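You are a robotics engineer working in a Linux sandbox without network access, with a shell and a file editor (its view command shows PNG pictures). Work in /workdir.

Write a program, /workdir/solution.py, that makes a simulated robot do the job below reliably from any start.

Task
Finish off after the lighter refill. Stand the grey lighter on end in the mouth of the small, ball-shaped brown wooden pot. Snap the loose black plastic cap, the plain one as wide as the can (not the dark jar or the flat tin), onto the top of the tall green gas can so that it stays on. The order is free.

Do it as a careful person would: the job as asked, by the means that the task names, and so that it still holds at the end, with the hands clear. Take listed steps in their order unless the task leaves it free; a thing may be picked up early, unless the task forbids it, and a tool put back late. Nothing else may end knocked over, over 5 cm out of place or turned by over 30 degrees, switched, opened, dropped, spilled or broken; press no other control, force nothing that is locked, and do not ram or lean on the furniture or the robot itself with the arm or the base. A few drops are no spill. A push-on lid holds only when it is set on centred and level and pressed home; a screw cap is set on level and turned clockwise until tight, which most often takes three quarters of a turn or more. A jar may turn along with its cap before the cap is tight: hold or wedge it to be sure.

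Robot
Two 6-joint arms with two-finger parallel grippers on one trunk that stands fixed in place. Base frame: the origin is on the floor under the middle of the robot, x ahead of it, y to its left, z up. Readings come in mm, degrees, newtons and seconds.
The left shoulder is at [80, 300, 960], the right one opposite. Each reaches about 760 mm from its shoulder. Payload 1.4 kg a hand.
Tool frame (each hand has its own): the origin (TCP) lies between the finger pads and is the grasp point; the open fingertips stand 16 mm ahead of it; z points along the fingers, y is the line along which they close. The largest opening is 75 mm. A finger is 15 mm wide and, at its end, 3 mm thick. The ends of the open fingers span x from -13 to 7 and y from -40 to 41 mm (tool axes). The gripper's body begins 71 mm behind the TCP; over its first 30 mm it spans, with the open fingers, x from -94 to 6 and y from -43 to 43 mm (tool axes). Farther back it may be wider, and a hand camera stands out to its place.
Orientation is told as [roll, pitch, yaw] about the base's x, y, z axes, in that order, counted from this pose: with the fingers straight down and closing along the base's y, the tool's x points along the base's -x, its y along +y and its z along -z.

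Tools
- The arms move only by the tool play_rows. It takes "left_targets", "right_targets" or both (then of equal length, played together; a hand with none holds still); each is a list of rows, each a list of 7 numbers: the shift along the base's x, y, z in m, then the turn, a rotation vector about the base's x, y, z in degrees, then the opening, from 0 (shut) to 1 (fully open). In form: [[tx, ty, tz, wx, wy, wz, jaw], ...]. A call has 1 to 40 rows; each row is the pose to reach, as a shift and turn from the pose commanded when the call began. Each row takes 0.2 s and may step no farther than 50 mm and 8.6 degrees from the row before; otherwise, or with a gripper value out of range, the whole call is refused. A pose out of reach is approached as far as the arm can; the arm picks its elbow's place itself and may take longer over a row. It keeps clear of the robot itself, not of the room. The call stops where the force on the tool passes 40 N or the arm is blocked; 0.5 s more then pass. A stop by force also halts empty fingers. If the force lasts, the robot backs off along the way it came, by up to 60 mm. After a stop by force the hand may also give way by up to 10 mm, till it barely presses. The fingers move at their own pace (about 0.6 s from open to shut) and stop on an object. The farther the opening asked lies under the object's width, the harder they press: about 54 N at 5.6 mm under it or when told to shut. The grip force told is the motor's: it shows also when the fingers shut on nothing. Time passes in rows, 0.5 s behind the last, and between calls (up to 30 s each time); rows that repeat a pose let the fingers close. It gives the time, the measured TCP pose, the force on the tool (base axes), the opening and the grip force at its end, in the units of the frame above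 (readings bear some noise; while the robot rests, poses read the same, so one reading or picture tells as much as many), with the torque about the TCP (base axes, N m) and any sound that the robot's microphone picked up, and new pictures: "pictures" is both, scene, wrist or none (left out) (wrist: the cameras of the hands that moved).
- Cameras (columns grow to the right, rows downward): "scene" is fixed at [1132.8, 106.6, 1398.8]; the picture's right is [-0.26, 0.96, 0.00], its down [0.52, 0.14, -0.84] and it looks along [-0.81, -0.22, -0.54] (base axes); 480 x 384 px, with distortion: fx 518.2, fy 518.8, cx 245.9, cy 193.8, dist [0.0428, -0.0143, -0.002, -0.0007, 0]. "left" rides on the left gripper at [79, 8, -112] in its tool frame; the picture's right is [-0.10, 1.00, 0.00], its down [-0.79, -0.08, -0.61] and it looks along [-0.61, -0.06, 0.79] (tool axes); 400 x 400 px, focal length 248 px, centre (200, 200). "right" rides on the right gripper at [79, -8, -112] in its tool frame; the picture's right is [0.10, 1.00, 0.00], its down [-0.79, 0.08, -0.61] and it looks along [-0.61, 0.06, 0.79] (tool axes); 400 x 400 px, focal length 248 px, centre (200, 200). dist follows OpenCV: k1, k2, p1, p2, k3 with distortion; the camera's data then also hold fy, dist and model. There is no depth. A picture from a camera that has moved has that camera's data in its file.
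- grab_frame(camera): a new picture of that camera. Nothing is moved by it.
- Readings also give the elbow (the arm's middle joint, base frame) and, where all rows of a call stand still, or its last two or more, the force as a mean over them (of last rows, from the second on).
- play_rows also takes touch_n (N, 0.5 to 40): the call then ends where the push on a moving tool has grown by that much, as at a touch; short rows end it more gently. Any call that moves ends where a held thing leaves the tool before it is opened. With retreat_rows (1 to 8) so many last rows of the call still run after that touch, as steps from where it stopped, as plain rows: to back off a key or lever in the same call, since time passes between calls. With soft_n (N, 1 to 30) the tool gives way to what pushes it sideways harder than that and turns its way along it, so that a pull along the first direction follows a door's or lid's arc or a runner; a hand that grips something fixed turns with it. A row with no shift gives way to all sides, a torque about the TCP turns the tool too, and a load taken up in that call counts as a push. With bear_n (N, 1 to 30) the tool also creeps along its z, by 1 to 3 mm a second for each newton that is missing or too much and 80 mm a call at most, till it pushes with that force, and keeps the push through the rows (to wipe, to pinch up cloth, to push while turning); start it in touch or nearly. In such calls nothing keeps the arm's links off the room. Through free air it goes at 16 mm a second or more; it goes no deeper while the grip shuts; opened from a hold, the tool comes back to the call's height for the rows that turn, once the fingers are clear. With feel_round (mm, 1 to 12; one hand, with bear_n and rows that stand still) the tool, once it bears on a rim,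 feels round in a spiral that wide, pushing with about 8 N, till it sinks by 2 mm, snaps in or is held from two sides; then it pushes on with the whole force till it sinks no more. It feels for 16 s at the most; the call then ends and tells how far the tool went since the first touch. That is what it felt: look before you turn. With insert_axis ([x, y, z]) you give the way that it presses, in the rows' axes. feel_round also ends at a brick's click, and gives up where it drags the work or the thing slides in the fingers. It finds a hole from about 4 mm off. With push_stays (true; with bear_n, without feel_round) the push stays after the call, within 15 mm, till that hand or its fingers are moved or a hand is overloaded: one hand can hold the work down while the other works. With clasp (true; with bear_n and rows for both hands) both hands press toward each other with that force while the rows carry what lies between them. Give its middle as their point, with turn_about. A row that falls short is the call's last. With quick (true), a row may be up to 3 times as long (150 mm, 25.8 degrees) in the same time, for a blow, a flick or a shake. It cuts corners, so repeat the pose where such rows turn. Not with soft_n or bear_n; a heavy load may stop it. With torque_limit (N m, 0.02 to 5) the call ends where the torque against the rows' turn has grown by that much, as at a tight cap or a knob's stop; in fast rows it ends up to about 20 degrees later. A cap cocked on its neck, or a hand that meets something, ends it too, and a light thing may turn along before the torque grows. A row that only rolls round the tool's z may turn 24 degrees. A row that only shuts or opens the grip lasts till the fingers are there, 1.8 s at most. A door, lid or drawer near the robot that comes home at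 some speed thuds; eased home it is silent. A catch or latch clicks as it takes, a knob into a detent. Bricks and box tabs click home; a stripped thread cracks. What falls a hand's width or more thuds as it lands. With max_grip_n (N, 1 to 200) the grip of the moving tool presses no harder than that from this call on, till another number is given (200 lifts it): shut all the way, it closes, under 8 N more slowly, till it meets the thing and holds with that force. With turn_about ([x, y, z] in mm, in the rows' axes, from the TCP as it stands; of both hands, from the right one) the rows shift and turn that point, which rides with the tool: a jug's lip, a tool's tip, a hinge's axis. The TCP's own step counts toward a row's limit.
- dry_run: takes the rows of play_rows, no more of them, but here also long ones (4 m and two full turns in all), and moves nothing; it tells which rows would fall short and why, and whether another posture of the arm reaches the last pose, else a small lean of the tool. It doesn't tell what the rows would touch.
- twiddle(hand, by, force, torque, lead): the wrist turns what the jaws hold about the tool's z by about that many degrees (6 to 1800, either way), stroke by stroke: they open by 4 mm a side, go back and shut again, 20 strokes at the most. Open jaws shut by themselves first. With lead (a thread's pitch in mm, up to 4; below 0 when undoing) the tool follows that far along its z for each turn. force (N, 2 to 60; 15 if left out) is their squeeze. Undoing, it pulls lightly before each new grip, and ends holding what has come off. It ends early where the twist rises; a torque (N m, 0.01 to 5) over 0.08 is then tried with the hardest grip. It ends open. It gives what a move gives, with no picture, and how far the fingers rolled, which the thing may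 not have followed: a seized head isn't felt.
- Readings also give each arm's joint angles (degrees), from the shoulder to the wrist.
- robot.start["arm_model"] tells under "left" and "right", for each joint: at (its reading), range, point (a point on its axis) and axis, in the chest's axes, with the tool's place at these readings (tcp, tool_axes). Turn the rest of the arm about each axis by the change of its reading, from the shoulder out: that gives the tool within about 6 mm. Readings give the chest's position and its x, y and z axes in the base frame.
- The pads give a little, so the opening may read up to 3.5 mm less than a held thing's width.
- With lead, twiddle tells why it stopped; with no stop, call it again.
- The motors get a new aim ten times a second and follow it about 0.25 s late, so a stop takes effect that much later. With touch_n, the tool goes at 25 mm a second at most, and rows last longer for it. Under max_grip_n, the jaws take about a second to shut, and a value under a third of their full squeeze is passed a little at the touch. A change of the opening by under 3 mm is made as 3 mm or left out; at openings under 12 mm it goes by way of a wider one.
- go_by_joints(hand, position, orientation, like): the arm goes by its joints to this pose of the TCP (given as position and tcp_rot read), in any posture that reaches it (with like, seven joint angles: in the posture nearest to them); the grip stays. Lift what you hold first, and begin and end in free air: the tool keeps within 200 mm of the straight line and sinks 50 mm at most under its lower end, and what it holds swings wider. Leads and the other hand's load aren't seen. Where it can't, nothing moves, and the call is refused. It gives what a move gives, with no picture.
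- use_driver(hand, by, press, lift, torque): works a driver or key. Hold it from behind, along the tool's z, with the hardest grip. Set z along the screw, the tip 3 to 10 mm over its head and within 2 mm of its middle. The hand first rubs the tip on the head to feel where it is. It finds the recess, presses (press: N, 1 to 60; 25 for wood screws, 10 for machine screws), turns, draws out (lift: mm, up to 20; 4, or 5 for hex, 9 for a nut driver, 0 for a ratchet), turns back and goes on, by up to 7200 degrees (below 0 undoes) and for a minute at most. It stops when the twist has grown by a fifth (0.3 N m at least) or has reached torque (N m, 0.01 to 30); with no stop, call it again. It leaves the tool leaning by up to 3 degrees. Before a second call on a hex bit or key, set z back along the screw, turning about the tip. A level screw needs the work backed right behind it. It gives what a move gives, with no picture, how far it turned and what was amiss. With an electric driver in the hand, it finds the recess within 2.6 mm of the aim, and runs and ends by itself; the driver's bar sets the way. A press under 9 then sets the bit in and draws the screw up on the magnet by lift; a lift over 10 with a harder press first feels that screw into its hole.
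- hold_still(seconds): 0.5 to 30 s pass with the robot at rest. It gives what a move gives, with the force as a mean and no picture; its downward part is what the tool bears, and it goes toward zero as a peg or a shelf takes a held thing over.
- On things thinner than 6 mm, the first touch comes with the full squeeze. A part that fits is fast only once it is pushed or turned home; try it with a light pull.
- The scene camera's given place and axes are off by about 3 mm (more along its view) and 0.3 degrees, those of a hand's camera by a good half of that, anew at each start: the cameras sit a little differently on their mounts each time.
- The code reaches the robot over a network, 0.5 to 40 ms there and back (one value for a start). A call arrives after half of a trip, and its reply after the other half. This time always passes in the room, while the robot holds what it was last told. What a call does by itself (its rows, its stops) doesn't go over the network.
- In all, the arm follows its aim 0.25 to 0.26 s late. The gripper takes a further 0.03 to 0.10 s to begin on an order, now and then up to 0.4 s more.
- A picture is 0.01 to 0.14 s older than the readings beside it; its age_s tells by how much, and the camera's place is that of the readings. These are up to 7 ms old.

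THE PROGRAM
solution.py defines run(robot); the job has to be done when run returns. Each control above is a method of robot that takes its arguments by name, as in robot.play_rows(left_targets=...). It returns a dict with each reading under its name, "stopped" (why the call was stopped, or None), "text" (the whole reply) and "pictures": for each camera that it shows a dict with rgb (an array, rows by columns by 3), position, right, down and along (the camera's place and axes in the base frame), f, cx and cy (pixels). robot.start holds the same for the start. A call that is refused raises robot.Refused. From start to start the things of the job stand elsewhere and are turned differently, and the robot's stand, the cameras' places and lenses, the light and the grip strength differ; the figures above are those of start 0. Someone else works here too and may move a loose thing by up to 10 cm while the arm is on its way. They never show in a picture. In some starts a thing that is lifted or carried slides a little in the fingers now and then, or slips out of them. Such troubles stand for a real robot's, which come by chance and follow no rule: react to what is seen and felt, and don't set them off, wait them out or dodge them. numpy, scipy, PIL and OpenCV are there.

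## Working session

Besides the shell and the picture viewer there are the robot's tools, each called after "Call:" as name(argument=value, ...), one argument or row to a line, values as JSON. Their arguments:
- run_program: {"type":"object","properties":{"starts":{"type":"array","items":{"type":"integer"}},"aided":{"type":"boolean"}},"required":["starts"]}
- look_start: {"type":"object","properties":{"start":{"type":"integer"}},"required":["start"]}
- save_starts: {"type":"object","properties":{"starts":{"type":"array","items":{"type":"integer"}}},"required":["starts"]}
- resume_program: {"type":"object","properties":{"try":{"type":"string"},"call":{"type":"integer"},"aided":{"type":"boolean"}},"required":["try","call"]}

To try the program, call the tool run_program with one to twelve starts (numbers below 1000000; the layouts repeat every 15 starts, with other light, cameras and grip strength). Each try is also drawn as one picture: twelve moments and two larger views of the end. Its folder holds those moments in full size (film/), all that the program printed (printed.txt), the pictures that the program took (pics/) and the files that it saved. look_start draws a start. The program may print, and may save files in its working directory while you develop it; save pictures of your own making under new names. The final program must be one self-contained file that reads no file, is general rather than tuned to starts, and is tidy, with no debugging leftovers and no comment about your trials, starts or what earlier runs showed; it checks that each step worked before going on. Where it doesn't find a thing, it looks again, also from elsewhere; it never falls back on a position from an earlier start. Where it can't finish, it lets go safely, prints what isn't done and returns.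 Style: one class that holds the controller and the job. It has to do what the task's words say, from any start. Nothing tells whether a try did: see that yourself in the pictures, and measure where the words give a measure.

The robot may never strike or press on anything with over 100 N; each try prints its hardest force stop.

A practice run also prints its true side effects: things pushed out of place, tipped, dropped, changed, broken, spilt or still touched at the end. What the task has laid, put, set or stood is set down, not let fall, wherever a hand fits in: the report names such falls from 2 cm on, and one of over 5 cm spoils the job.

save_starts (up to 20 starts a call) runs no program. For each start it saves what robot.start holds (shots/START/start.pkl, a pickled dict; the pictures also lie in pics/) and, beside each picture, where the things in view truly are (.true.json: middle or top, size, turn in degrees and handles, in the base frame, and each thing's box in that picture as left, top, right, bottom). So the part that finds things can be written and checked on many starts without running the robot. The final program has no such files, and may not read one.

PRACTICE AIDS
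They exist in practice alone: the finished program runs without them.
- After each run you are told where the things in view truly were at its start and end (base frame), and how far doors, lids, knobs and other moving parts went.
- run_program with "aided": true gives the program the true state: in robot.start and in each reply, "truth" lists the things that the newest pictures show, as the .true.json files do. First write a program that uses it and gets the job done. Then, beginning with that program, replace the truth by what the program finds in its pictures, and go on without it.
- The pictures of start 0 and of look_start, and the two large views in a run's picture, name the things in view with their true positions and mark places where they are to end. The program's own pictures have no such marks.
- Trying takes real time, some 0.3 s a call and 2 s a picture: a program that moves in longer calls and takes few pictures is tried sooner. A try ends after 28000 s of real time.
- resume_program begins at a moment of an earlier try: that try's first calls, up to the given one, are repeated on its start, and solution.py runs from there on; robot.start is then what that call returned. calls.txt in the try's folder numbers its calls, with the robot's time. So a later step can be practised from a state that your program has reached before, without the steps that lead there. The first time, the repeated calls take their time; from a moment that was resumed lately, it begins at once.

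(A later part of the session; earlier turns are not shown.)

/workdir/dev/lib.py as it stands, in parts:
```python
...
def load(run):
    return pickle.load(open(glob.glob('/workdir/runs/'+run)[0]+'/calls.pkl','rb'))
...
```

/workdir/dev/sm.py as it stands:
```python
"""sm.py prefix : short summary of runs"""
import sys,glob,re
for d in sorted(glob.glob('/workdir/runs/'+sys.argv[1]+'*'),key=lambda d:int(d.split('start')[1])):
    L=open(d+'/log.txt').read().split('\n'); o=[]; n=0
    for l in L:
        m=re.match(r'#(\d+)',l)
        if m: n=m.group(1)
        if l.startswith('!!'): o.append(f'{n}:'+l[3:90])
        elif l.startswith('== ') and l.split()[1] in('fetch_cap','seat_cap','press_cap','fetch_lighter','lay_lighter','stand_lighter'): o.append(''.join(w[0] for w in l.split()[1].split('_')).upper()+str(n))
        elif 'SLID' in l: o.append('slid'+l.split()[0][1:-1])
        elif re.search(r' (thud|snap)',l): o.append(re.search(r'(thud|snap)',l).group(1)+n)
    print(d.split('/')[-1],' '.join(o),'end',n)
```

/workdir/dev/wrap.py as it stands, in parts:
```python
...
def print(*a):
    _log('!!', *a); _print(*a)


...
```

```bash
cd /workdir; python3 dev/sm.py 019; grep -h "grip lighter" runs/019_start*/log.txt | cut -c1-230; cat dev/sh.py
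```

```text
019_start0 FL0 slid26 LL25 FL31 SL44 slid48 slid52 FC58 slid72 SC71 87:Setback: the cap is not on the can. FC87 112:Setback: the cap is not to be seen. FC112 135:Setback: the cap is not to be seen. FC135 158:Setback: the cap is not to be seen. end 160
019_start1 FL0 LL17 slid21 FL24 SL37 slid41 FC51 SC65 PC81 snap90 end 94
019_start2 FL0 slid22 LL21 FL27 SL40 slid44 FC52 61:Setback: the cap is not where it was. FC61 SC73 PC93 snap102 end 106
019_start3 FL0 LL23 FL29 SL46 slid49 FC59 slid73 SC72 slid78 PC84 snap93 end 97
019_start5 FL0 slid18 LL17 17:Setback: there is no room to turn the lighter. LL17 17:Setback: there is no room to turn the lighter. LL17 17:Setback: there is no room to turn the lighter. LL17 17:Setback: there is no room to turn the lighter. end 19
019_start6 FL0 slid18 LL17 17:Setback: there is no room to turn the lighter. LL17 17:Setback: there is no room to turn the lighter. LL17 17:Setback: there is no room to turn the lighter. LL17 17:Setback: there is no room to turn the lighter. end 20
019_start10 FL0 slid22 LL21 21:Setback: there is no room to turn the lighter. LL21 21:Setback: there is no room to turn the lighter. LL21 21:Setback: there is no room to turn the lighter. LL21 21:Setback: there is no room to turn the lighter. end 24
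019_start13 FL0 LL19 FL25 SL40 slid44 FC54 slid68 SC67 PC79 snap92 end 96
   [26] grip lighter merit 0.90 steady 0.68 tw [2.1, -2.6, -1.3, -0.8, -0.7, 0.8] SLID foot [30.9, -0.4, -15.5] pitch 134.8 err [-3.6, -1.6, 2.4] true [522.0, 43.0, 790.0] tilt 88
   [28] grip lighter merit 0.58 steady 0.47 tw [-0.4, 2.7, 0.6, -0.9, -1.0, 2.9]  foot [31.2, -1.3, -15.3] pitch 134.9 err [-16.9, -10.5, -2.1] true [524.0, -348.0, 800.0] tilt 87
   [45] grip lighter merit 0.75 steady 0.62 tw [0.2, -2.1, -0.1, 0.2, -2.0, -0.9]  foot [52.3, -1.3, 35.0] pitch 66.5 err [-17.1, -3.9, 2.1] true [524.0, -352.0, 794.0] tilt 90
   [48] grip lighter merit 0.69 steady 0.51 tw [0.3, -0.0, -0.0, 1.0, -0.4, 1.7] SLID foot [53.0, -0.2, 36.4] pitch 66.5 err [-8.2, -2.6, 1.3] true [507.0, -257.0, 856.0] tilt 179
   [50] grip lighter merit 0.72 steady 0.75 tw [-0.1, -1.4, -0.2, -0.3, -0.3, -0.1]  foot [52.9, -0.5, 36.5] pitch 66.5 err [-12.5, -3.0, 0.1] true [569.0, -249.0, 860.0] tilt 179
   [52] grip lighter merit 0.50 steady 0.31 tw [-0.3, -0.0, 0.5, -10.4, 0.0, -5.1] SLID foot [42.6, -0.2, 31.3] pitch 66.4 err [-13.2, -4.2, 11.5] true [567.0, -249.0, 820.0] tilt 179
   [54] grip lighter merit 0.35 steady 0.31 tw [0.1, 4.3, -0.6, -4.0, 0.7, 2.4]  foot [42.6, -0.2, 31.3] pitch 66.4 err [-14.3, -3.5, 12.3] true [568.0, -248.0, 807.0] tilt 178
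   [56] grip lighter merit 0.26 steady 0.26 tw [0.0, 1.5, -0.3, -1.0, 0.2, 0.1]  foot [42.6, -0.2, 31.3] pitch 66.4 err [-14.5, -6.3, 10.0] true [575.0, -247.0, 805.0] tilt 178
   [18] grip lighter merit 0.76 steady 0.67 tw [-0.9, 3.0, -1.2, -0.1, 0.3, -0.5]  foot [28.6, 0.4, -21.5] pitch 142.1 err [2.7, 2.1, 0.6] true [478.0, 45.0, 796.0] tilt 90
   [21] grip lighter merit 1.00 steady 0.37 tw [0.3, 5.3, -1.2, 0.5, 1.8, -0.8] SLID foot [29.3, 1.9, -22.2] pitch 147.5 err [-4.1, -3.1, -3.5] true [479.0, -257.0, 798.0] tilt 90
   [38] grip lighter merit 0.79 steady 0.78 tw [0.0, -0.0, -0.7, 0.8, 0.7, 0.8]  foot [53.7, 0.4, 35.0] pitch 66.5 err [-1.0, -0.7, 0.8] true [479.0, -256.0, 795.0] tilt 90
   [41] grip lighter merit 0.85 steady 0.55 tw [0.3, -1.7, -0.5, -0.5, -0.5, 4.0] SLID foot [52.5, -0.8, 38.9] pitch 64.9 err [0.7, -2.4, 2.0] true [527.0, -283.0, 854.0] tilt 177
   [43] grip lighter merit 0.81 steady 0.79 tw [0.1, -3.0, 0.3, -0.5, 0.5, 1.2]  foot [52.6, -0.5, 38.9] pitch 64.9 err [-1.7, -0.4, 1.3] true [585.0, -285.0, 855.0] tilt 178
   [45] grip lighter merit 0.88 steady 0.86 tw [-0.4, -2.3, 0.1, -0.8, 0.1, 1.2]  foot [52.3, -0.8, 38.9] pitch 64.9 err [-1.2, 0.9, 0.7] true [587.0, -286.0, 858.0] tilt 177
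   [47] grip lighter merit 0.49 steady 0.42 tw [-0.0, 0.0, -0.0, -11.3, 0.4, -3.5]  foot [52.3, -0.8, 38.9] pitch 64.9 err [-0.7, 1.7, 0.3] true [585.0, -284.0, 820.0] tilt 177
   [49] grip lighter merit 0.38 steady 0.27 tw [0.3, -4.0, -0.4, 5.9, -0.4, -8.0]  foot [52.3, -0.8, 38.9] pitch 64.9 err [-1.0, 1.3, 0.6] true [587.0, -285.0, 805.0] tilt 177
   [22] grip lighter merit 0.79 steady 0.61 tw [-0.0, 4.4, 0.3, 3.0, -0.7, -7.2] SLID foot [33.0, -0.9, -29.4] pitch 146.8 err [-15.4, 0.8, -0.3] true [476.0, 93.0, 791.0] tilt 89
   [20] grip lighter merit 0.88 steady 0.76 tw [1.3, -2.1, -0.8, -0.9, 0.2, 1.8]  foot [31.6, 0.4, -18.9] pitch 138.0 err [-7.8, -1.4, 1.8] true [527.0, 93.0, 791.0] tilt 89
   [22] grip lighter merit 0.99 steady 0.86 tw [1.6, -1.4, -0.7, -0.8, 0.1, 0.6]  foot [31.2, 0.0, -19.1] pitch 138.0 err [-12.4, -11.8, -4.8] true [532.0, -291.0, 806.0] tilt 90
   [41] grip lighter merit 0.79 steady 0.75 tw [-0.0, 0.3, -0.4, 0.5, 0.3, 0.4]  foot [50.2, 0.5, 36.7] pitch 64.9 err [-12.6, -5.1, 1.8] true [533.0, -291.0, 792.0] tilt 90
   [44] grip lighter merit 0.91 steady 0.67 tw [0.1, -0.6, -0.3, 3.6, -0.1, 0.2] SLID foot [53.3, 0.0, 36.7] pitch 64.3 err [-14.0, -9.1, -0.0] true [578.0, -227.0, 854.0] tilt 178
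   [46] grip lighter merit 0.93 steady 0.92 tw [-0.5, -1.0, -0.1, -0.6, 0.1, 0.6]  foot [53.0, 0.1, 36.7] pitch 64.3 err [-14.9, -7.2, -0.1] true [637.0, -224.0, 860.0] tilt 179
   [48] grip lighter merit 0.60 steady 0.52 tw [-0.0, -2.1, -0.2, -9.1, 0.1, -4.9]  foot [53.2, 0.1, 36.6] pitch 64.2 err [-15.4, -4.9, -1.5] true [635.0, -225.0, 822.0] tilt 179
   [50] grip lighter merit 0.60 steady 0.48 tw [-0.3, 4.5, 0.8, -16.2, 0.3, 0.9]  foot [53.4, 0.3, 36.7] pitch 64.3 err [-15.3, -5.4, -0.0] true [636.0, -224.0, 823.0] tilt 179
   [52] grip lighter merit 0.19 steady 0.21 tw [0.5, 6.2, -1.3, -14.7, 1.4, -2.2]  foot [53.4, 0.3, 36.7] pitch 64.3 err [-16.2, -6.7, -0.7] true [638.0, -224.0, 805.0] tilt 179
   [22] grip lighter merit 0.91 steady 0.76 tw [2.0, -1.4, -2.1, -1.1, -0.1, 1.1] SLID foot [30.6, 0.1, -16.9] pitch 136.7 err [8.1, 3.2, 0.8] true [477.0, -2.0, 795.0] tilt 90
   [24] grip lighter merit 0.95 steady 0.86 tw [-0.1, 12.6, 0.0, -0.5, -0.8, 0.4]  foot [30.7, -0.5, -16.9] pitch 136.7 err [2.6, 9.7, -3.5] true [477.0, -288.0, 806.0] tilt 89
   [41] grip lighter merit 0.87 steady 0.81 tw [-0.1, -0.3, -0.8, 0.5, -1.3, -0.5]  foot [51.4, -1.0, 34.3] pitch 65.9 err [4.9, 5.6, 0.4] true [479.0, -290.0, 795.0] tilt 90
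   [44] grip lighter merit 0.90 steady 0.63 tw [0.0, -2.2, -0.4, 2.1, -0.9, 1.3] SLID foot [53.2, -1.1, 35.7] pitch 63.7 err [1.5, 6.0, -4.3] true [529.0, -267.0, 865.0] tilt 179
   [46] grip lighter merit 0.93 steady 0.92 tw [-0.4, 0.3, -0.1, 0.1, 0.1, -0.4]  foot [53.2, -1.0, 35.6] pitch 63.7 err [4.9, 4.9, 0.1] true [581.0, -264.0, 858.0] tilt 179
   [48] grip lighter merit 0.47 steady 0.32 tw [-0.2, -0.6, 0.3, -7.8, 0.6, -6.6]  foot [53.2, -1.0, 35.6] pitch 63.7 err [3.8, 6.3, 0.7] true [582.0, -265.0, 819.0] tilt 179
   [50] grip lighter merit 0.29 steady 0.20 tw [0.6, -3.4, -0.3, 5.7, -0.3, -7.4]  foot [53.2, -1.0, 35.6] pitch 63.7 err [4.1, 9.5, -0.1] true [581.0, -266.0, 805.0] tilt 179
   [24] grip lighter merit 0.99 steady 0.86 tw [-0.5, -2.0, 0.5, 0.1, -0.5, 0.2]  foot [32.5, -0.4, -18.4] pitch 137.7 err [4.2, -1.3, 0.5] true [473.0, 43.0, 791.0] tilt 89
   [26] grip lighter merit 0.93 steady 0.86 tw [0.3, 6.1, 1.7, -0.1, -0.8, -0.5]  foot [32.4, -0.7, -18.5] pitch 137.7 err [-0.2, -0.9, -0.9] true [481.0, -258.0, 804.0] tilt 89
   [47] grip lighter merit 0.91 steady 0.90 tw [-0.3, -0.4, 0.4, 0.6, -0.3, -0.0]  foot [48.8, -0.3, 35.9] pitch 64.4 err [-0.2, 0.9, 0.6] true [476.0, -263.0, 793.0] tilt 90
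   [49] grip lighter merit 0.89 steady 0.66 tw [0.1, -2.0, 0.1, 1.9, 0.8, 0.8] SLID foot [50.2, 0.8, 36.7] pitch 62.5 err [-2.3, -2.0, 0.3] true [580.0, -185.0, 860.0] tilt 178
   [51] grip lighter merit 0.81 steady 0.79 tw [-0.1, -1.7, 0.2, -0.1, -0.1, 0.6]  foot [50.3, 0.6, 36.7] pitch 62.5 err [-0.9, -1.2, 0.5] true [634.0, -175.0, 856.0] tilt 178
   [53] grip lighter merit 0.89 steady 0.87 tw [-0.3, -1.2, 0.2, -0.6, -0.2, 0.6]  foot [49.9, 0.5, 36.7] pitch 62.5 err [-1.8, 1.0, 0.6] true [637.0, -176.0, 859.0] tilt 178
   [55] grip lighter merit 0.49 steady 0.30 tw [-0.3, 0.4, 0.7, -10.1, 0.2, -4.4]  foot [49.9, 0.5, 36.7] pitch 62.5 err [-2.3, 1.2, -0.2] true [635.0, -176.0, 820.0] tilt 178
   [57] grip lighter merit 0.11 steady 0.06 tw [-0.2, -3.8, 0.6, 5.5, -0.5, -6.9]  foot [49.9, 0.5, 36.7] pitch 62.5 err [-2.3, 1.8, -0.1] true [635.0, -176.0, 805.0] tilt 178
   [18] grip lighter merit 0.86 steady 0.54 tw [1.4, 6.3, -2.5, -1.1, 0.6, 0.9] SLID foot [29.6, 0.6, -16.2] pitch 144.5 err [4.9, 1.2, -4.4] true [475.0, 41.0, 792.0] tilt 89
   [18] grip lighter merit 0.95 steady 0.76 tw [0.0, 0.6, 0.3, 3.3, -0.4, -8.2] SLID foot [30.8, -0.1, -26.8] pitch 141.7 err [-10.5, 1.2, 3.2] true [478.0, 44.0, 795.0] tilt 89
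"""sh.py rundir cols scale [first last | list] : overlay sheet -> v/a.png"""
import sys,pickle,glob,cv2,numpy as np
d=glob.glob('/workdir/runs/'+sys.argv[1])[0]; cols=int(sys.argv[2]); sc=float(sys.argv[3])
S=pickle.load(open(d+'/shots.pkl','rb'))
a=sys.argv[4:]
if a and '-' in a[0]:
    lo,hi=map(int,a[0].split('-')); S=[s for s in S if lo<=s[0]<=hi]
elif a: S=[s for s in S if s[0] in map(int,a)]
ims=[]
for n,cam,rgb,ov in S:
    if rgb is None: continue
    im=np.zeros((400,480 if any(s[1]=='scene' for s in S) else 400,3),np.uint8); im[:rgb.shape[0],:rgb.shape[1]]=rgb[:,:,::-1]
    if not any(s[1]=='scene' for s in S): im=im[:290]
    im=cv2.resize(im,None,fx=sc,fy=sc,interpolation=cv2.INTER_CUBIC)
    for name,ok,merit,parts in ov:
        col=(0,255,0) if ok else (0,0,255)
        for p in parts:
            for x,y in ((p[::2]+.5)*sc-.5):
                if abs(x)<5000 and abs(y)<5000: cv2.circle(im,(int(round(x)),int(round(y))),0,col,1)
        if parts and (ok or merit>.2):
            x,y=np.clip(parts[0].mean(0)*sc,10,im.shape[1]-60); cv2.putText(im,f'{name[:3]}{merit:.2f}',(int(x),int(y)),0,.38,col)
    cv2.putText(im,f'{n} {cam}',(3,13),0,.45,(0,255,255)); ims.append(im)
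while len(ims)%cols: ims.append(ims[0]*0)
cv2.imwrite('/workdir/v/a.png',np.vstack([np.hstack(ims[i:i+cols]) for i in range(0,len(ims),cols)]))
```

```bash
cd /workdir; awk '/== seat_cap/,0' runs/019_start0/log.txt | cut -c1-220 | head -70
```

```text
== seat_cap ['left']
== find ['can']
#73 t=116.4 play_rows left n=30  [466.2, 128.1, 1036.5] [1.6, -52.2, -26.6] w 47.9 F [6.0, -3.1, 3.0]   | miss [1.7, 1.3, 6.2]
#74 t=119.3 play_rows left n=12  [472.8, 141.1, 1002.5] [1.1, -52.5, -24.2] w 47.9 F [-6.4, 2.9, -2.6]   | miss [-0.8, -0.7, -3.0]
   [75] grip cap merit 0.98 steady 0.98 tw [0.1, -0.1, -0.1, -0.2, -0.0, -0.0]  foot [15.5, -0.3, 23.9] pitch 50.5 err [-5.1, -4.3, -3.7] true [477.0, 142.0, 990.0] tilt 2
   [75 left] track can ok merit 0.89 m 0.89 sh 0.51 sur 0.5 tw [1.4, -1.3, -1.1] at [539.8, 110.9, 869.0] err [-9.2, -2.1] true [549.0, 113.0, 857.0] tilt 0
#76 t=122.3 play_rows left n=10  [533.9, 116.1, 1010.0] [1.8, -52.9, -24.7] w 47.9 F [-7.1, 3.3, -3.4]   | miss [2.1, -1.2, 3.1]
   [77] grip cap merit 0.98 steady 0.98 tw [0.1, -0.1, -0.0, -0.2, 0.3, -0.0]  foot [15.5, -0.1, 23.9] pitch 50.5 err [-5.3, -4.1, -2.6] true [538.0, 117.0, 997.0] tilt 2
   [77 left] track can ok merit 0.80 m 0.80 sh 0.45 sur 0.9 tw [1.3, 0.1, -0.8] at [540.1, 110.7, 869.0] err [-8.9, -2.3] true [549.0, 113.0, 857.0] tilt 0
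#78 t=124.3 play_rows left n=3  [545.6, 112.3, 998.6] [2.1, -52.7, -24.8] w 52.8 F [-6.5, 3.2, -2.3]   | miss [2.9, -1.7, 3.6]
== settle ['left']
   [79] grip cap merit 0.98 steady 0.91 tw [0.1, 0.1, -0.0, 1.0, -0.3, -1.4]  foot [16.0, -0.5, 23.9] pitch 50.2 err [-7.0, -2.5, -2.1] true [550.0, 112.0, 985.0] tilt 2
   [79 left] track can ok merit 0.78 m 0.78 sh 0.44 sur 0.4 tw [-0.0, 0.3, -0.6] at [540.1, 110.7, 869.0] err [-8.9, -2.3] true [549.0, 113.0, 857.0] tilt 0
#80 t=125.5 play_rows left n=1  [542.8, 112.7, 996.4] [2.0, -51.9, -24.7] w 52.8 F [-2.5, 0.9, -0.7]   | miss [0.3, 0.1, 0.2]
   [81] grip cap merit 0.90 steady 0.83 tw [-0.1, 0.6, 0.1, 1.4, 0.3, -1.8]  foot [16.1, -0.4, 24.0] pitch 50.3 err [-6.8, -2.8, -2.2] true [547.0, 113.0, 983.0] tilt 1
   [81 left] track can ok merit 0.78 m 0.78 sh 0.43 sur 0.2 tw [0.3, -0.1, -0.5] at [540.1, 110.7, 869.0] err [-8.9, -2.3] true [549.0, 113.0, 857.0] tilt 0
#82 t=127.0 play_rows left n=3  [544.4, 112.8, 986.9] [2.1, -52.2, -24.8] w 52.8 F [-0.1, 0.8, 2.3]   | miss [1.4, -0.1, 3.1]
== settle ['left']
   [83] grip cap merit 0.77 steady 0.70 tw [-0.0, -0.5, 0.0, 0.9, 0.0, -2.6]  foot [15.8, -0.4, 23.8] pitch 50.4 err [-6.3, -2.7, -2.2] true [548.0, 113.0, 974.0] tilt 1
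   [83 left] track can ok merit 0.87 m 0.87 sh 0.43 sur 0.2 tw [0.2, 0.2, -0.2] at [540.1, 110.7, 869.0] err [-8.9, -2.3] true [549.0, 113.0, 857.0] tilt 0
#84 t=128.1 play_rows left n=1  [542.2, 113.5, 982.7] [2.3, -51.3, -24.9] w 52.8 F [1.0, -1.3, 2.4]   | miss [-1.1, 0.4, -3.6]
   [85] grip cap merit 0.88 steady 0.82 tw [-0.0, 0.3, 0.0, 1.4, 0.3, -1.7]  foot [16.1, -0.3, 24.0] pitch 50.2 err [-6.9, -2.8, -1.8] true [546.0, 114.0, 969.0] tilt 1
   [85 left] track can ok merit 0.89 m 0.89 sh 0.44 sur 0.1 tw [0.1, -0.1, -0.0] at [540.1, 110.7, 869.0] err [-8.9, -2.3] true [549.0, 113.0, 857.0] tilt 0
== release ['left']
#86 t=129.9 play_rows left n=3 {'max_grip_n': 200} [542.1, 113.8, 982.3] [2.3, -51.2, -24.9] w 74.9 F [-1.1, 1.7, 1.4]   | miss [-0.3, 0.1, -0.3]
#87 t=131.6 play_rows left n=6  [490.7, 136.1, 1007.6] [2.3, -51.1, -24.7] w 74.9 F [6.0, -3.3, 1.7]   | miss [0.1, 2.0, 0.5]
== check_cap ['left']
   [88 left] track can ok merit 0.73 m 0.73 sh 0.64 sur 1.0 tw [-0.9, 1.4, -0.0] at [540.2, 110.7, 869.0] err [-8.8, -2.3] true [549.0, 113.0, 857.0] tilt 0
   [88 left] track cap NO merit 0.42 m 0.45 sh 1.00 sur 1.5 tw [-3.4, -0.1, 0.3] at [540.2, 110.7, 959.5] err [-18.8, 2.7] true [559.0, 108.0, 961.0] tilt 18
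!! Setback: the cap is not on the can.
== fetch_cap []
== find ['can']
== find ['cap']
   [89 scene] track can ok merit 0.64 m 0.64 sh 1.00 sur 0.9 tw [10.1, 0.1, 11.4] at [540.3, 110.7, 869.0] err [-8.7, -2.3] true [549.0, 113.0, 857.0] tilt 0
   [89 scene] track pot NO merit 0.00 m 0.65 sh 1.00 sur 0.3 tw [-1.8, -1.4, -2.1] at [556.7, -254.2, 785.0] err [-12.3, -5.2] true [569.0, -249.0, 784.0] tilt 0
   [89 scene] search cap NO merit 0.59 m 0.59 sh 1.00 sur 1.3 tw [-2.5, 0.5, 23.2]
== overlook ['right']
#90 t=135.6 play_rows left n=12  [360.8, 311.4, 960.9] [-0.7, -8.9, -1.3] w 74.9 F [-3.6, -0.9, -2.0]   | miss [-0.3, -0.1, -1.3]
#91 t=140.2 play_rows right n=20  [429.3, 25.4, 1002.7] [-1.2, -29.1, 41.0] w 55.5 F [-0.4, -0.3, 0.4]   | miss [-1.3, 0.1, -0.5]
#92 t=141.5 play_rows right n=3 {'max_grip_n': 200} [428.9, 25.2, 1002.5] [-1.2, -29.0, 40.8] w 74.9 F [-4.8, -4.5, -2.6]   | miss [-0.5, 0.1, -1.0]
   [93 right] track can ok merit 0.61 m 0.61 sh 1.00 sur 1.1 tw [-2.7, 1.9, 4.0] at [540.0, 110.6, 869.0] err [-9.0, -2.4] true [549.0, 113.0, 857.0] tilt 0
   [93 right] search cap NO merit 0.42 m 0.42 sh 0.53 sur 0.8 tw [-43.5, -27.7, 0.7]
   [93 right] search torch ok merit 0.98 m 0.98 sh 0.98 sur 1.0 tw [28.5, 7.5, 4.1] at [702.7, 12.2, 818.4] err [-12.3, -4.8] true [715.0, 17.0, 812.0] tilt 0
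== overlook ['right']
#94 t=144.0 play_rows right n=4  [432.1, -14.4, 1001.2] [-0.7, -23.5, 37.2] w 74.9 F [-4.1, -2.2, -2.5]   | miss [-0.0, 0.3, -0.5]
   [95 right] track can ok merit 0.62 m 0.62 sh 1.00 sur 1.0 tw [1.3, -0.7, -1.3] at [540.0, 110.6, 869.0] err [-9.0, -2.4] true [549.0, 113.0, 857.0] tilt 0
   [95 right] search cap NO merit 0.44 m 0.44 sh 1.00 sur 0.1 tw [-0.4, -1.1, -0.1]
== overlook ['left']
#96 t=148.9 play_rows right n=18  [366.9, -307.6, 962.8] [-1.6, -13.6, 0.7] w 74.9 F [3.5, 0.1, 1.2]   | miss [-0.7, -0.6, 2.2]
#97 t=151.9 play_rows left n=12  [441.7, 220.1, 995.6] [-0.3, -12.9, -13.6] w 74.9 F [0.9, 1.1, 0.2]   | miss [-0.8, 0.8, -0.8]
   [98 left] track can ok merit 0.88 m 0.88 sh 0.56 sur 1.0 tw [-4.9, -0.3, 0.3] at [540.0, 110.4, 869.0] err [-9.0, -2.6] true [549.0, 113.0, 857.0] tilt 0
   [98 left] search cap NO merit 0.66 m 0.66 sh 1.00 sur 0.4 tw [24.5, -6.0, -0.8]
== overlook ['right']
#99 t=155.6 play_rows left n=12  [358.3, 311.7, 962.9] [-0.7, -9.3, -1.5] w 74.9 F [3.8, -0.3, 1.8]   | miss [0.2, 0.9, 0.3]
#100 t=160.5 play_rows right n=21  [516.4, -28.7, 1005.5] [-0.4, -32.4, 30.1] w 74.9 F [7.5, 2.4, 3.9]   | miss [-0.3, 2.6, -0.1]
   [101 right] track can ok merit 0.76 m 0.76 sh 0.69 sur 1.0 tw [-0.3, 2.8, 1.2] at [540.2, 110.7, 869.0] err [-8.8, -2.3] true [549.0, 113.0, 857.0] tilt 0
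   [101 right] search cap NO merit 0.52 m 0.52 sh 1.00 sur 0.5 tw [-25.3, -15.6, 0.1]
== overlook ['left']
#102 t=166.4 play_rows right n=21  [369.2, -307.0, 963.0] [-1.4, -13.4, 0.3] w 74.9 F [4.0, -0.2, 1.6]   | miss [1.0, 0.2, 0.6]
#103 t=170.6 play_rows left n=18  [530.3, 224.9, 997.0] [0.2, -21.9, -11.3] w 74.9 F [-7.4, 2.0, -2.8]   | miss [-0.1, 0.8, -0.7]
   [104 left] track can ok merit 0.76 m 0.76 sh 1.00 sur 1.4 tw [0.3, -1.4, -1.5] at [540.7, 110.2, 869.0] err [-8.3, -2.8] true [549.0, 113.0, 857.0] tilt 0
   [104 left] search cap NO merit 0.67 m 0.67 sh 1.00 sur 0.5 tw [28.4, -12.2, -1.1]
== overlook ['right']
#105 t=175.7 play_rows left n=18  [361.5, 310.4, 963.5] [-0.5, -9.0, -1.3] w 74.9 F [5.8, 0.1, 2.0]   | miss [0.8, 0.5, 0.5]
#106 t=179.1 play_rows right n=14  [451.2, -148.0, 997.6] [-0.8, -17.0, 20.8] w 74.9 F [-5.6, -2.8, -2.7]   | miss [0.2, 0.7, -1.9]
   [107 right] track can NO merit 0.35 m 0.88 sh 0.35 sur 0.6 tw [-1.2, 3.0, -3.0] at [540.7, 110.2, 869.0] err [-8.3, -2.8] true [549.0, 113.0, 857.0] tilt 0
   [107 right] track pot NO merit 0.00 m 0.80 sh 1.00 sur 1.2 tw [0.9, 1.8, -6.4] at [556.8, -254.7, 785.0] err [-12.2, -5.7] true [569.0, -249.0, 784.0] tilt 0
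   [107 right] search cap NO merit 0.68 m 0.68 sh 1.00 sur 0.3 tw [10.2, 8.5, 1.1]
== overlook ['right']
#108 t=182.8 play_rows right n=10  [546.8, -154.8, 1003.0] [-0.9, -27.1, 16.2] w 74.9 F [-8.0, -1.8, -3.8]   | miss [4.4, 0.1, 0.6]
```

```bash
cd /workdir; python3 dev/sh.py 019_start0 3 1.3 75 77 79 83 85 88
```

```text
(no output)
```

View /workdir/v/a.png

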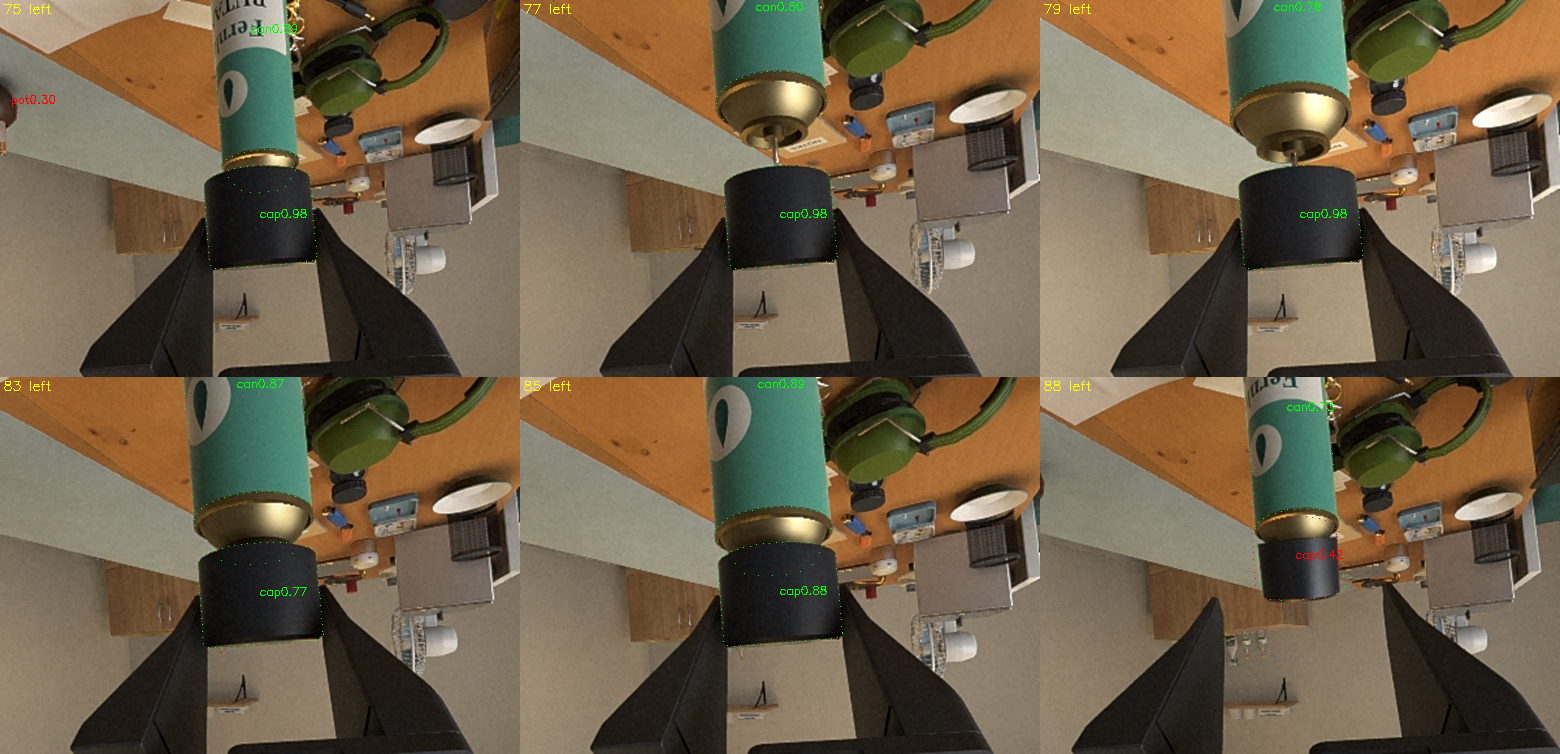

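```bash
cd /workdir; cat dev/tt.py; for s in 1 2 3 13; do echo == $s; awk '/== press_cap/,0' runs/019_start$s/log.txt | grep -E "^#|settle" | cut -c1-190 | tail -8; done; ls runs/019_start2; python3 - <<'E'
import pickle
d=pickle.load(open('/workdir/runs/019_start2/calls.pkl','rb'))
for t in d['start']['truth']: print({k:v for k,v in t.items() if k!='box'}) if any(w in t['name'] for w in ('tissue','nozzle','pin','can','light')) else None
E
```

```text
import sys,pickle,glob
d=glob.glob('/workdir/runs/'+sys.argv[1])[0]
L=pickle.load(open(d+'/calls.pkl','rb'))
for i,(n,k,o) in enumerate(L['calls']):
    for t in o.get('truth') or []:
        if any(a in t['name'] for a in sys.argv[2:]): print(i+1,{a:b for a,b in t.items() if a in('name','centre','size','yaw','tilt','foot_top_z')})
== 1
#85 t=133.1 play_rows left n=3 {'max_grip_n': 200} [470.2, 127.0, 1013.5] [-0.4, -23.0, -21.2] w 0.0 F [-1.2, 0.7, 0.5]   | miss [0.2, -0.3, 0.2]
#86 t=134.8 play_rows left n=6  [496.9, 114.4, 1009.0] [-0.5, -23.5, -20.8] w 0.0 F [-11.0, 3.7, -6.1]   | miss [-1.2, 0.8, -0.5]
#88 t=136.3 play_rows left n=2  [497.7, 116.0, 995.8] [-0.6, -23.2, -20.6] w 0.0 F [-0.4, -1.3, -0.6]   | miss [-0.9, 1.2, -1.5]
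== settle ['left']
#90 t=138.8 play_rows left n=8  [498.7, 116.7, 1010.4] [-0.6, -23.9, -20.6] w 0.0 F [-6.7, 2.2, -2.6]  snap | miss [0.7, 0.7, 2.2]
#91 t=140.2 play_rows left n=4  [471.5, 126.6, 1016.5] [-0.5, -23.6, -21.1] w 0.0 F [9.7, -3.4, 4.4]   | miss [0.1, -0.5, -0.5]
#92 t=142.1 play_rows left n=3 {'max_grip_n': 200} [471.9, 127.1, 1016.1] [-0.5, -23.6, -21.0] w 75.0 F [-1.6, -0.5, -0.6]   | miss [0.3, 0.7, -0.3]
#94 t=146.1 play_rows left n=15  [351.1, 310.6, 961.3] [-0.2, -7.1, 2.1] w 75.0 F [3.6, -0.7, 1.1]   | miss [0.2, -0.4, 1.1]
== 2
#97 t=148.5 play_rows left n=3 {'max_grip_n': 200} [475.4, 82.2, 1006.7] [-0.3, -24.2, -27.9] w 0.0 F [-4.4, 2.1, -1.0]   | miss [0.5, -0.3, 0.3]
#98 t=150.3 play_rows left n=6  [498.8, 71.2, 1004.9] [-0.2, -24.2, -27.8] w 0.0 F [6.2, -3.7, 3.7]   | miss [-2.1, 0.4, -0.7]
#100 t=151.6 play_rows left n=2  [499.9, 71.7, 991.9] [-0.5, -24.4, -27.6] w 0.0 F [8.2, -4.8, 3.6]   | miss [-0.4, 1.3, -1.6]
== settle ['left']
#102 t=154.2 play_rows left n=8  [499.4, 74.3, 1002.4] [-0.6, -24.2, -27.6] w 0.0 F [-6.5, 3.7, -3.6]  snap | miss [-0.4, 2.7, -0.9]
#103 t=155.7 play_rows left n=5  [474.9, 83.6, 1013.3] [-0.6, -24.6, -27.8] w 0.0 F [10.1, -4.5, 4.9]   | miss [0.9, -0.5, -0.3]
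#104 t=157.2 play_rows left n=3 {'max_grip_n': 200} [474.5, 83.3, 1013.0] [-0.4, -24.9, -27.9] w 74.8 F [5.3, -2.8, 2.0]   | miss [-0.2, -0.2, -0.5]
#106 t=161.7 play_rows left n=17  [368.2, 280.1, 972.4] [-5.6, -12.6, -6.8] w 73.7 F [6.2, -14.6, 4.0]   | miss [26.0, -31.8, 13.5]
== 3
#88 t=132.2 play_rows left n=3 {'max_grip_n': 200} [471.6, 119.4, 1021.4] [0.3, -26.8, -23.3] w 0.0 F [-5.4, 2.5, -2.2]   | miss [-0.2, -0.8, 0.1]
#89 t=133.8 play_rows left n=5  [500.2, 108.0, 1015.3] [-0.3, -27.1, -22.7] w 0.0 F [-7.5, 3.4, -3.3]   | miss [0.4, 0.1, -0.8]
#91 t=135.3 play_rows left n=3  [499.2, 110.1, 1003.5] [-0.5, -26.9, -22.6] w 0.0 F [5.2, -3.1, 3.6]   | miss [-0.8, 0.8, 1.4]
== settle ['left']
#93 t=137.8 play_rows left n=8  [500.6, 110.7, 1015.8] [-0.7, -27.1, -22.5] w 0.0 F [0.9, -1.1, 1.3]  snap | miss [1.5, 0.3, -0.0]
#94 t=139.2 play_rows left n=4  [471.6, 120.6, 1022.7] [-0.2, -26.9, -22.8] w 0.0 F [10.5, -2.8, 4.2]   | miss [-1.3, -0.2, -0.6]
#95 t=140.7 play_rows left n=3 {'max_grip_n': 200} [472.0, 120.3, 1022.2] [0.0, -27.2, -23.0] w 74.9 F [4.9, -2.1, 1.7]   | miss [0.6, -0.5, -0.6]
#97 t=144.6 play_rows left n=14  [365.2, 306.9, 959.9] [-0.1, -11.2, 0.5] w 74.9 F [6.5, -0.1, 1.9]   | miss [2.3, -0.1, 1.0]
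== 13
#86 t=135.0 play_rows left n=2  [546.6, 162.4, 1000.0] [-0.9, -29.3, -15.6] w 0.0 F [13.0, -4.2, 4.6]   | miss [0.4, 0.7, -2.8]
== settle ['left']
#88 t=136.2 play_rows left n=1  [547.9, 162.5, 1006.3] [-1.2, -29.7, -15.5] w 0.0 F [-5.9, 0.7, -2.3]   | miss [0.2, 1.0, 3.1]
#90 t=137.3 play_rows left n=1  [550.0, 160.9, 1002.1] [-1.0, -29.1, -15.6] w 0.0 F [-11.3, 3.7, -5.5]   | miss [-0.7, -1.5, -1.4]
#92 t=139.9 play_rows left n=8  [548.1, 160.4, 1012.8] [-1.2, -28.8, -15.6] w 0.0 F [-10.9, 3.1, -5.4]  snap | miss [-2.5, -0.6, -1.9]
#93 t=141.4 play_rows left n=5  [525.2, 167.4, 1022.7] [-0.7, -28.9, -16.0] w 0.0 F [7.5, -1.9, 3.7]   | miss [2.4, -0.5, -0.1]
#94 t=143.1 play_rows left n=3 {'max_grip_n': 200} [524.3, 168.6, 1022.3] [-0.4, -28.8, -16.3] w 75.1 F [-1.5, 0.6, -2.8]   | miss [-1.0, 1.1, 0.2]
#96 t=147.3 play_rows left n=16  [366.5, 311.5, 963.8] [-0.8, -9.7, 0.2] w 75.1 F [5.5, -0.8, 2.5]   | miss [-1.2, 0.2, 2.2]
calls.pkl
calls.txt
film
film.png
log.txt
pics
printed.txt
shots.pkl
solution.py
{'name': 'pocket lighter', 'centre': [478.0, -5.0, 768.0], 'size': [25.0, 14.0, 81.0], 'yaw': -85.0, 'tilt': 90, 'foot_top_z': [760.0, 775.0]}
{'name': 'butane can', 'centre': [499.0, 63.0, 857.0], 'size': [53.0, 53.0, 192.0], 'yaw': -75.0, 'tilt': 0, 'foot_top_z': [761.0, 953.0]}
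{'name': 'push pin', 'centre': [488.0, -47.0, 765.0], 'size': [9.0, 9.0, 22.0], 'yaw': 76.0, 'tilt': 91, 'foot_top_z': [759.0, 771.0]}
{'name': 'can cap', 'centre': [600.0, -100.0, 778.0], 'size': [54.0, 54.0, 36.0], 'yaw': 0.0, 'tilt': 0, 'foot_top_z': [760.0, 796.0]}
{'name': 'paper tissue strip', 'centre': [480.0, -24.0, 761.0], 'corners': [[459.0, 175.0, 766.0], [427.0, -193.0, 760.0], [523.0, -193.0, 760.0], [545.0, 145.0, 771.0]], 'top_z': 771.0, 'own_corners': [[427.0, -193.0, 760.0], [523.0, -193.0, 760.0], [545.0, 145.0, 771.0], [441.0, 129.0, 763.0]], 'lies_open': 1.0}
{'name': 'thick filling nozzle', 'centre': [450.0, 28.0, 767.0], 'size': [8.0, 8.0, 13.0], 'yaw': 0.0, 'tilt': 0, 'foot_top_z': [761.0, 773.0]}
```

View /workdir/runs/019_start2/film.png

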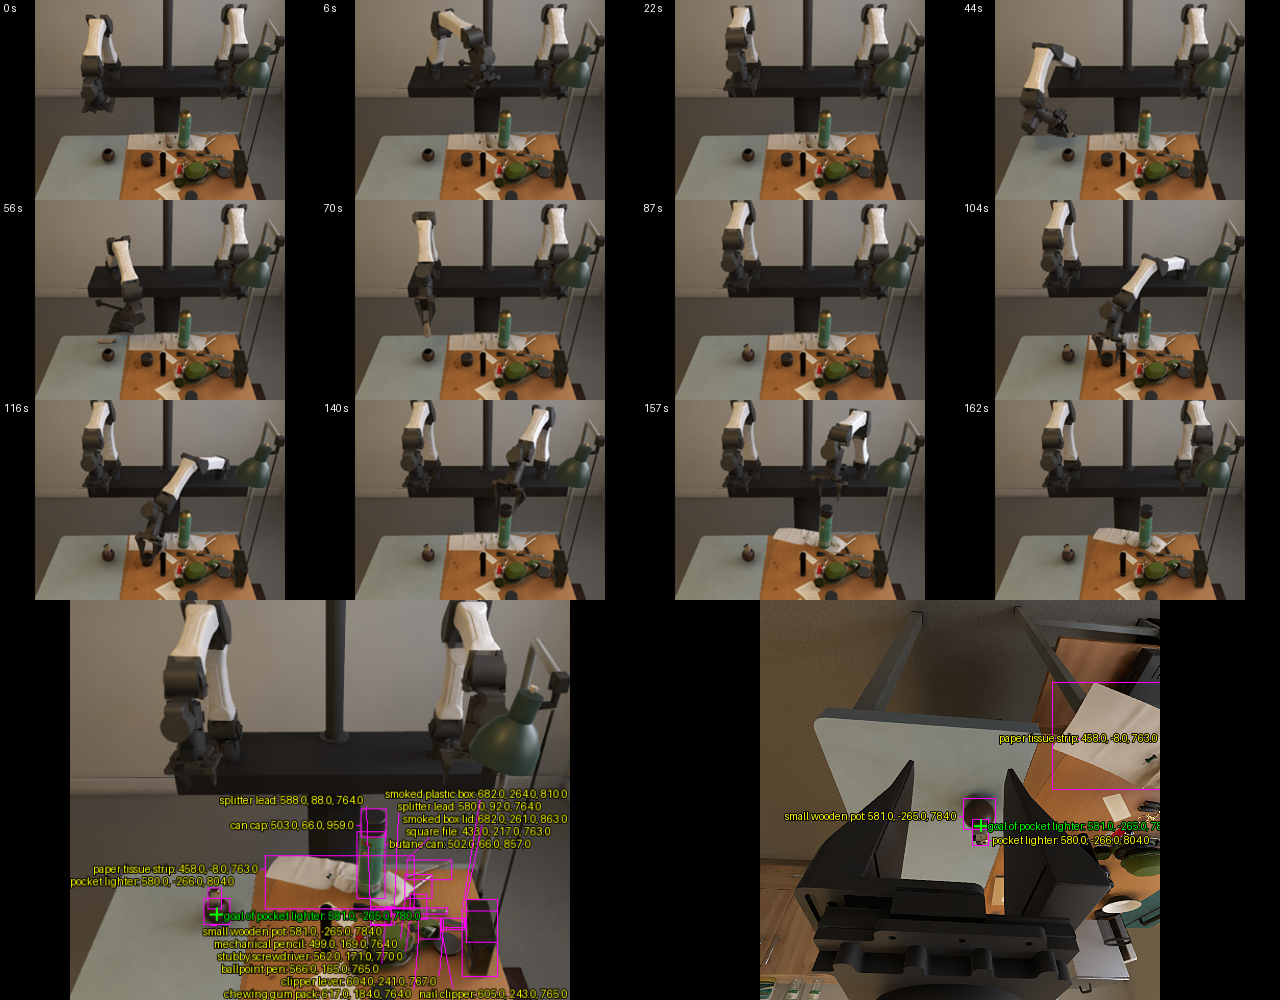

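```bash
cd /workdir; tail -12 runs/019_start2/log.txt | cut -c1-200; cat runs/019_start2/printed.txt; python3 - <<'E'
import pickle
d=pickle.load(open('/workdir/runs/019_start2/calls.pkl','rb'))
n,k,o=d['calls'][105]
print(o['text'][:1500])
import numpy as np
np.set_printoptions(suppress=True,precision=3)
print(np.array(k['left_targets']))
print(d['moves'][-1], d['moves'][-2])
E
```

```text
#100 t=151.6 play_rows left n=2  [499.9, 71.7, 991.9] [-0.5, -24.4, -27.6] w 0.0 F [8.2, -4.8, 3.6]   | miss [-0.4, 1.3, -1.6]
== settle ['left']
   [101 left] track can ok merit 0.79 m 0.79 sh 0.70 sur 0.5 tw [0.1, 0.8, 0.8] at [511.7, 62.3, 869.0] err [12.7, -0.7] true [499.0, 63.0, 857.0] tilt 0
#102 t=154.2 play_rows left n=8  [499.4, 74.3, 1002.4] [-0.6, -24.2, -27.6] w 0.0 F [-6.5, 3.7, -3.6]  snap | miss [-0.4, 2.7, -0.9]
#103 t=155.7 play_rows left n=5  [474.9, 83.6, 1013.3] [-0.6, -24.6, -27.8] w 0.0 F [10.1, -4.5, 4.9]   | miss [0.9, -0.5, -0.3]
#104 t=157.2 play_rows left n=3 {'max_grip_n': 200} [474.5, 83.3, 1013.0] [-0.4, -24.9, -27.9] w 74.8 F [5.3, -2.8, 2.0]   | miss [-0.2, -0.2, -0.5]
== check_cap ['left']
   [105 left] track can ok merit 0.77 m 0.77 sh 0.81 sur 1.5 tw [2.1, 0.8, -1.7] at [511.8, 62.4, 869.0] err [9.8, -3.6] true [502.0, 66.0, 857.0] tilt 1
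   [105 left] track cap ok merit 0.75 m 0.75 sh 1.00 sur 0.9 tw [0.1, 1.1, -0.9] at [511.8, 62.7, 959.5] err [8.8, -3.3] true [503.0, 66.0, 959.0] tilt 1
#106 t=161.7 play_rows left n=17  [368.2, 280.1, 972.4] [-5.6, -12.6, -6.8] w 73.7 F [6.2, -14.6, 4.0]   | miss [26.0, -31.8, 13.5]
   [107 scene] track can ok merit 0.70 m 0.70 sh 1.00 sur 0.9 tw [-11.2, 1.8, -11.7] at [512.0, 62.0, 869.0] err [10.0, -4.0] true [502.0, 66.0, 857.0] tilt 1
   [107 scene] track pot NO merit 0.00 m 0.77 sh 1.00 sur 0.4 tw [-12.6, -3.4, -13.8] at [590.7, -265.5, 785.0] err [9.7, -0.5] true [581.0, -265.0, 784.0] tilt 0
Setback: the cap is not where it was.
t 161.7 calls 107 pics 49 cpu 35
t: 161.7
left_position: [368.2, 280.1, 972.4]
left_tcp_rot: [-5.6, -12.6, -6.8]
left_force: [6.2, -14.6, 4.0]
left_wrist_torque: [1.31, 0.08, -0.88]
left_grip_width: 73.7
left_grip_force: 0.0
left_joint angles: [0.8, 6.4, 0.0, 98.8, 62.8, 83.1, -5.9]
left_elbow: [109.8, 298.7, 1221.9]
right_position: [345.1, -317.3, 963.3]
right_tcp_rot: [-3.9, -6.2, 2.2]
right_force: [0.7, 0.1, -0.9]
right_wrist_torque: [0.01, -0.02, -0.05]
right_grip_width: 55.1
right_grip_force: 0.0
right_joint angles: [-0.9, 6.7, 0.0, 100.7, 66.3, 93.5, -3.2]
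right_elbow: [111.1, -300.9, 1221.8]
left joints allow a turn about the tool's z of: [120.0, -130.0]
chest position: [0.2, -0.6, 960.0]
chest axes: [[1.0, 0.0, -0.0001], [0.0, 1.0, 0.0005], [0.0001, -0.0005, 1.0]]
[[ 0.     0.     0.     0.     0.     0.     1.   ]
 [-0.004  0.024 -0.004  0.75   1.591  2.001  1.   ]
 [-0.007  0.042 -0.007  1.183  2.891  3.791  1.   ]
 [-0.012  0.06  -0.01   1.721  4.141  5.654  1.   ]
 [-0.017  0.078 -0.014  2.212  5.411  7.514  1.   ]
 [-0.024  0.096 -0.017  2.657  6.703  9.371  1.   ]
 [-0.032  0.113 -0.021  3.056  8.014 11.224  1.   ]
 [-0.04   0.129 -0.024  3.407  9.343 13.073  1.   ]
 [-0.049  0.144 -0.028  3.71  10.691 14.918  1.   ]
 [-0.06   0.159 -0.032  3.966 12.054 16.756  1.   ]
 [-0.07   0.173 -0.036  4.172 13.434 18.589  1.   ]
 [-0.082  0.186 -0.039  4.329 14.828 20.416  1.   ]
 [-0.095  0.199 -0.044  4.437 16.236 22.235  1.   ]
 [-0.107  0.21  -0.048  4.495 17.657 24.047  1.   ]
 [-0.121  0.221 -0.052  4.502 19.09  25.851  1.   ]
 [-0.135  0.23  -0.056  4.459 20.533 27.646  1.   ]
 [-0.135  0.23  -0.056  4.459 20.533 27.646  1.   ]]
('left', array([27.4, 33. , 55.1, 67. , 89.4, -0.5]), array([ -2.552,   7.893, 100.3  ,  67.351,  89.129,  -2.562]), array([ 0.8,  6.4, 98.8, 62.8, 83.1, -5.9]), 17, {}) ('left', array([27.3, 33.5, 54.1, 67.8, 89.2, -0.5]), array([27.3, 33.5, 54.1, 67.8, 89.2, -0.5]), array([27.4, 33. , 55.1, 67. , 89.4, -0.5]), 3, {'max_grip_n': 200})
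```

```bash
cd /workdir; python3 - <<'E'
import pickle,cv2,numpy as np
d=pickle.load(open('/workdir/runs/019_start2/calls.pkl','rb'))
print([t['name'] for t in d['start']['truth']])
for t in d['start']['truth']:
    if 'lamp' in t['name']: print(t)
p=d['start']['pictures']
a=cv2.resize(p['scene']['rgb'][:,:,::-1],None,fx=2,fy=2,interpolation=cv2.INTER_CUBIC)
b=cv2.resize(p['left']['rgb'][:,:,::-1],(768,768),interpolation=cv2.INTER_CUBIC)
cv2.imwrite('v/a.png',np.hstack([a,b]))
E
ls shots | head -30; cat dev/lib.py
```

```text
['pocket lighter', 'small wooden pot', 'butane can', 'square file', 'mechanical pencil', 'steel micro spatula', 'push pin', 'stubby screwdriver', 'can cap', 'ballpoint pen', 'paper tissue strip', 'clipper lever', 'thick filling nozzle', 'nail clipper', 'brass spacer', 'chewing gum pack']
0
1
10
11
12
13
14
2
3
4
5
6
7
8
9
import pickle,glob,sys,numpy as np
for f in sorted(glob.glob('/workdir/src/*.py')): exec(compile(open(f).read(),f,'exec'))
np.set_printoptions(precision=2,suppress=True,linewidth=200)
def load(run):
    return pickle.load(open(glob.glob('/workdir/runs/'+run)[0]+'/calls.pkl','rb'))
def rpose(o,hand):
    return Rotation.from_euler('xyz',o[hand+'_tcp_rot'],degrees=True).as_matrix()@DOWNWARD,np.array(o[hand+'_position'],float)
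def frames(L):
    """(n, camera, picture, reading, truth)"""
    rd=L['start']; out=[]
    for i,(n,k,o) in enumerate(L['calls']):
        if n=='grab_frame': out.append((i+1,k['camera'],o['pictures'][k['camera']],rd,{t['name']:t for t in o.get('truth') or []}))
        else: rd=o
    return out
def toolviews(L):
    """views with camera in the tool frame"""
    mount={h:((np.eye(3),np.zeros(3)),.5) for h in HANDS}; V={}
    for n,cam,p,rd,tr in frames(L):
        if cam=='scene': continue
        w=rd[cam+'_grip_width']; v=make_view(p,cam,w); told=compose(invert(rpose(rd,cam)),v.camera)
        if w>73 and mount[cam][1]<.9:
            f=measure_mount(p,told,w)
            if f.match>mount[cam][1]: mount[cam]=(invert(f.pose),f.match)
        v.camera=compose(mount[cam][0],told); v.w=w; v.rd=rd; v.tr=tr; V[n]=v
    return V
```

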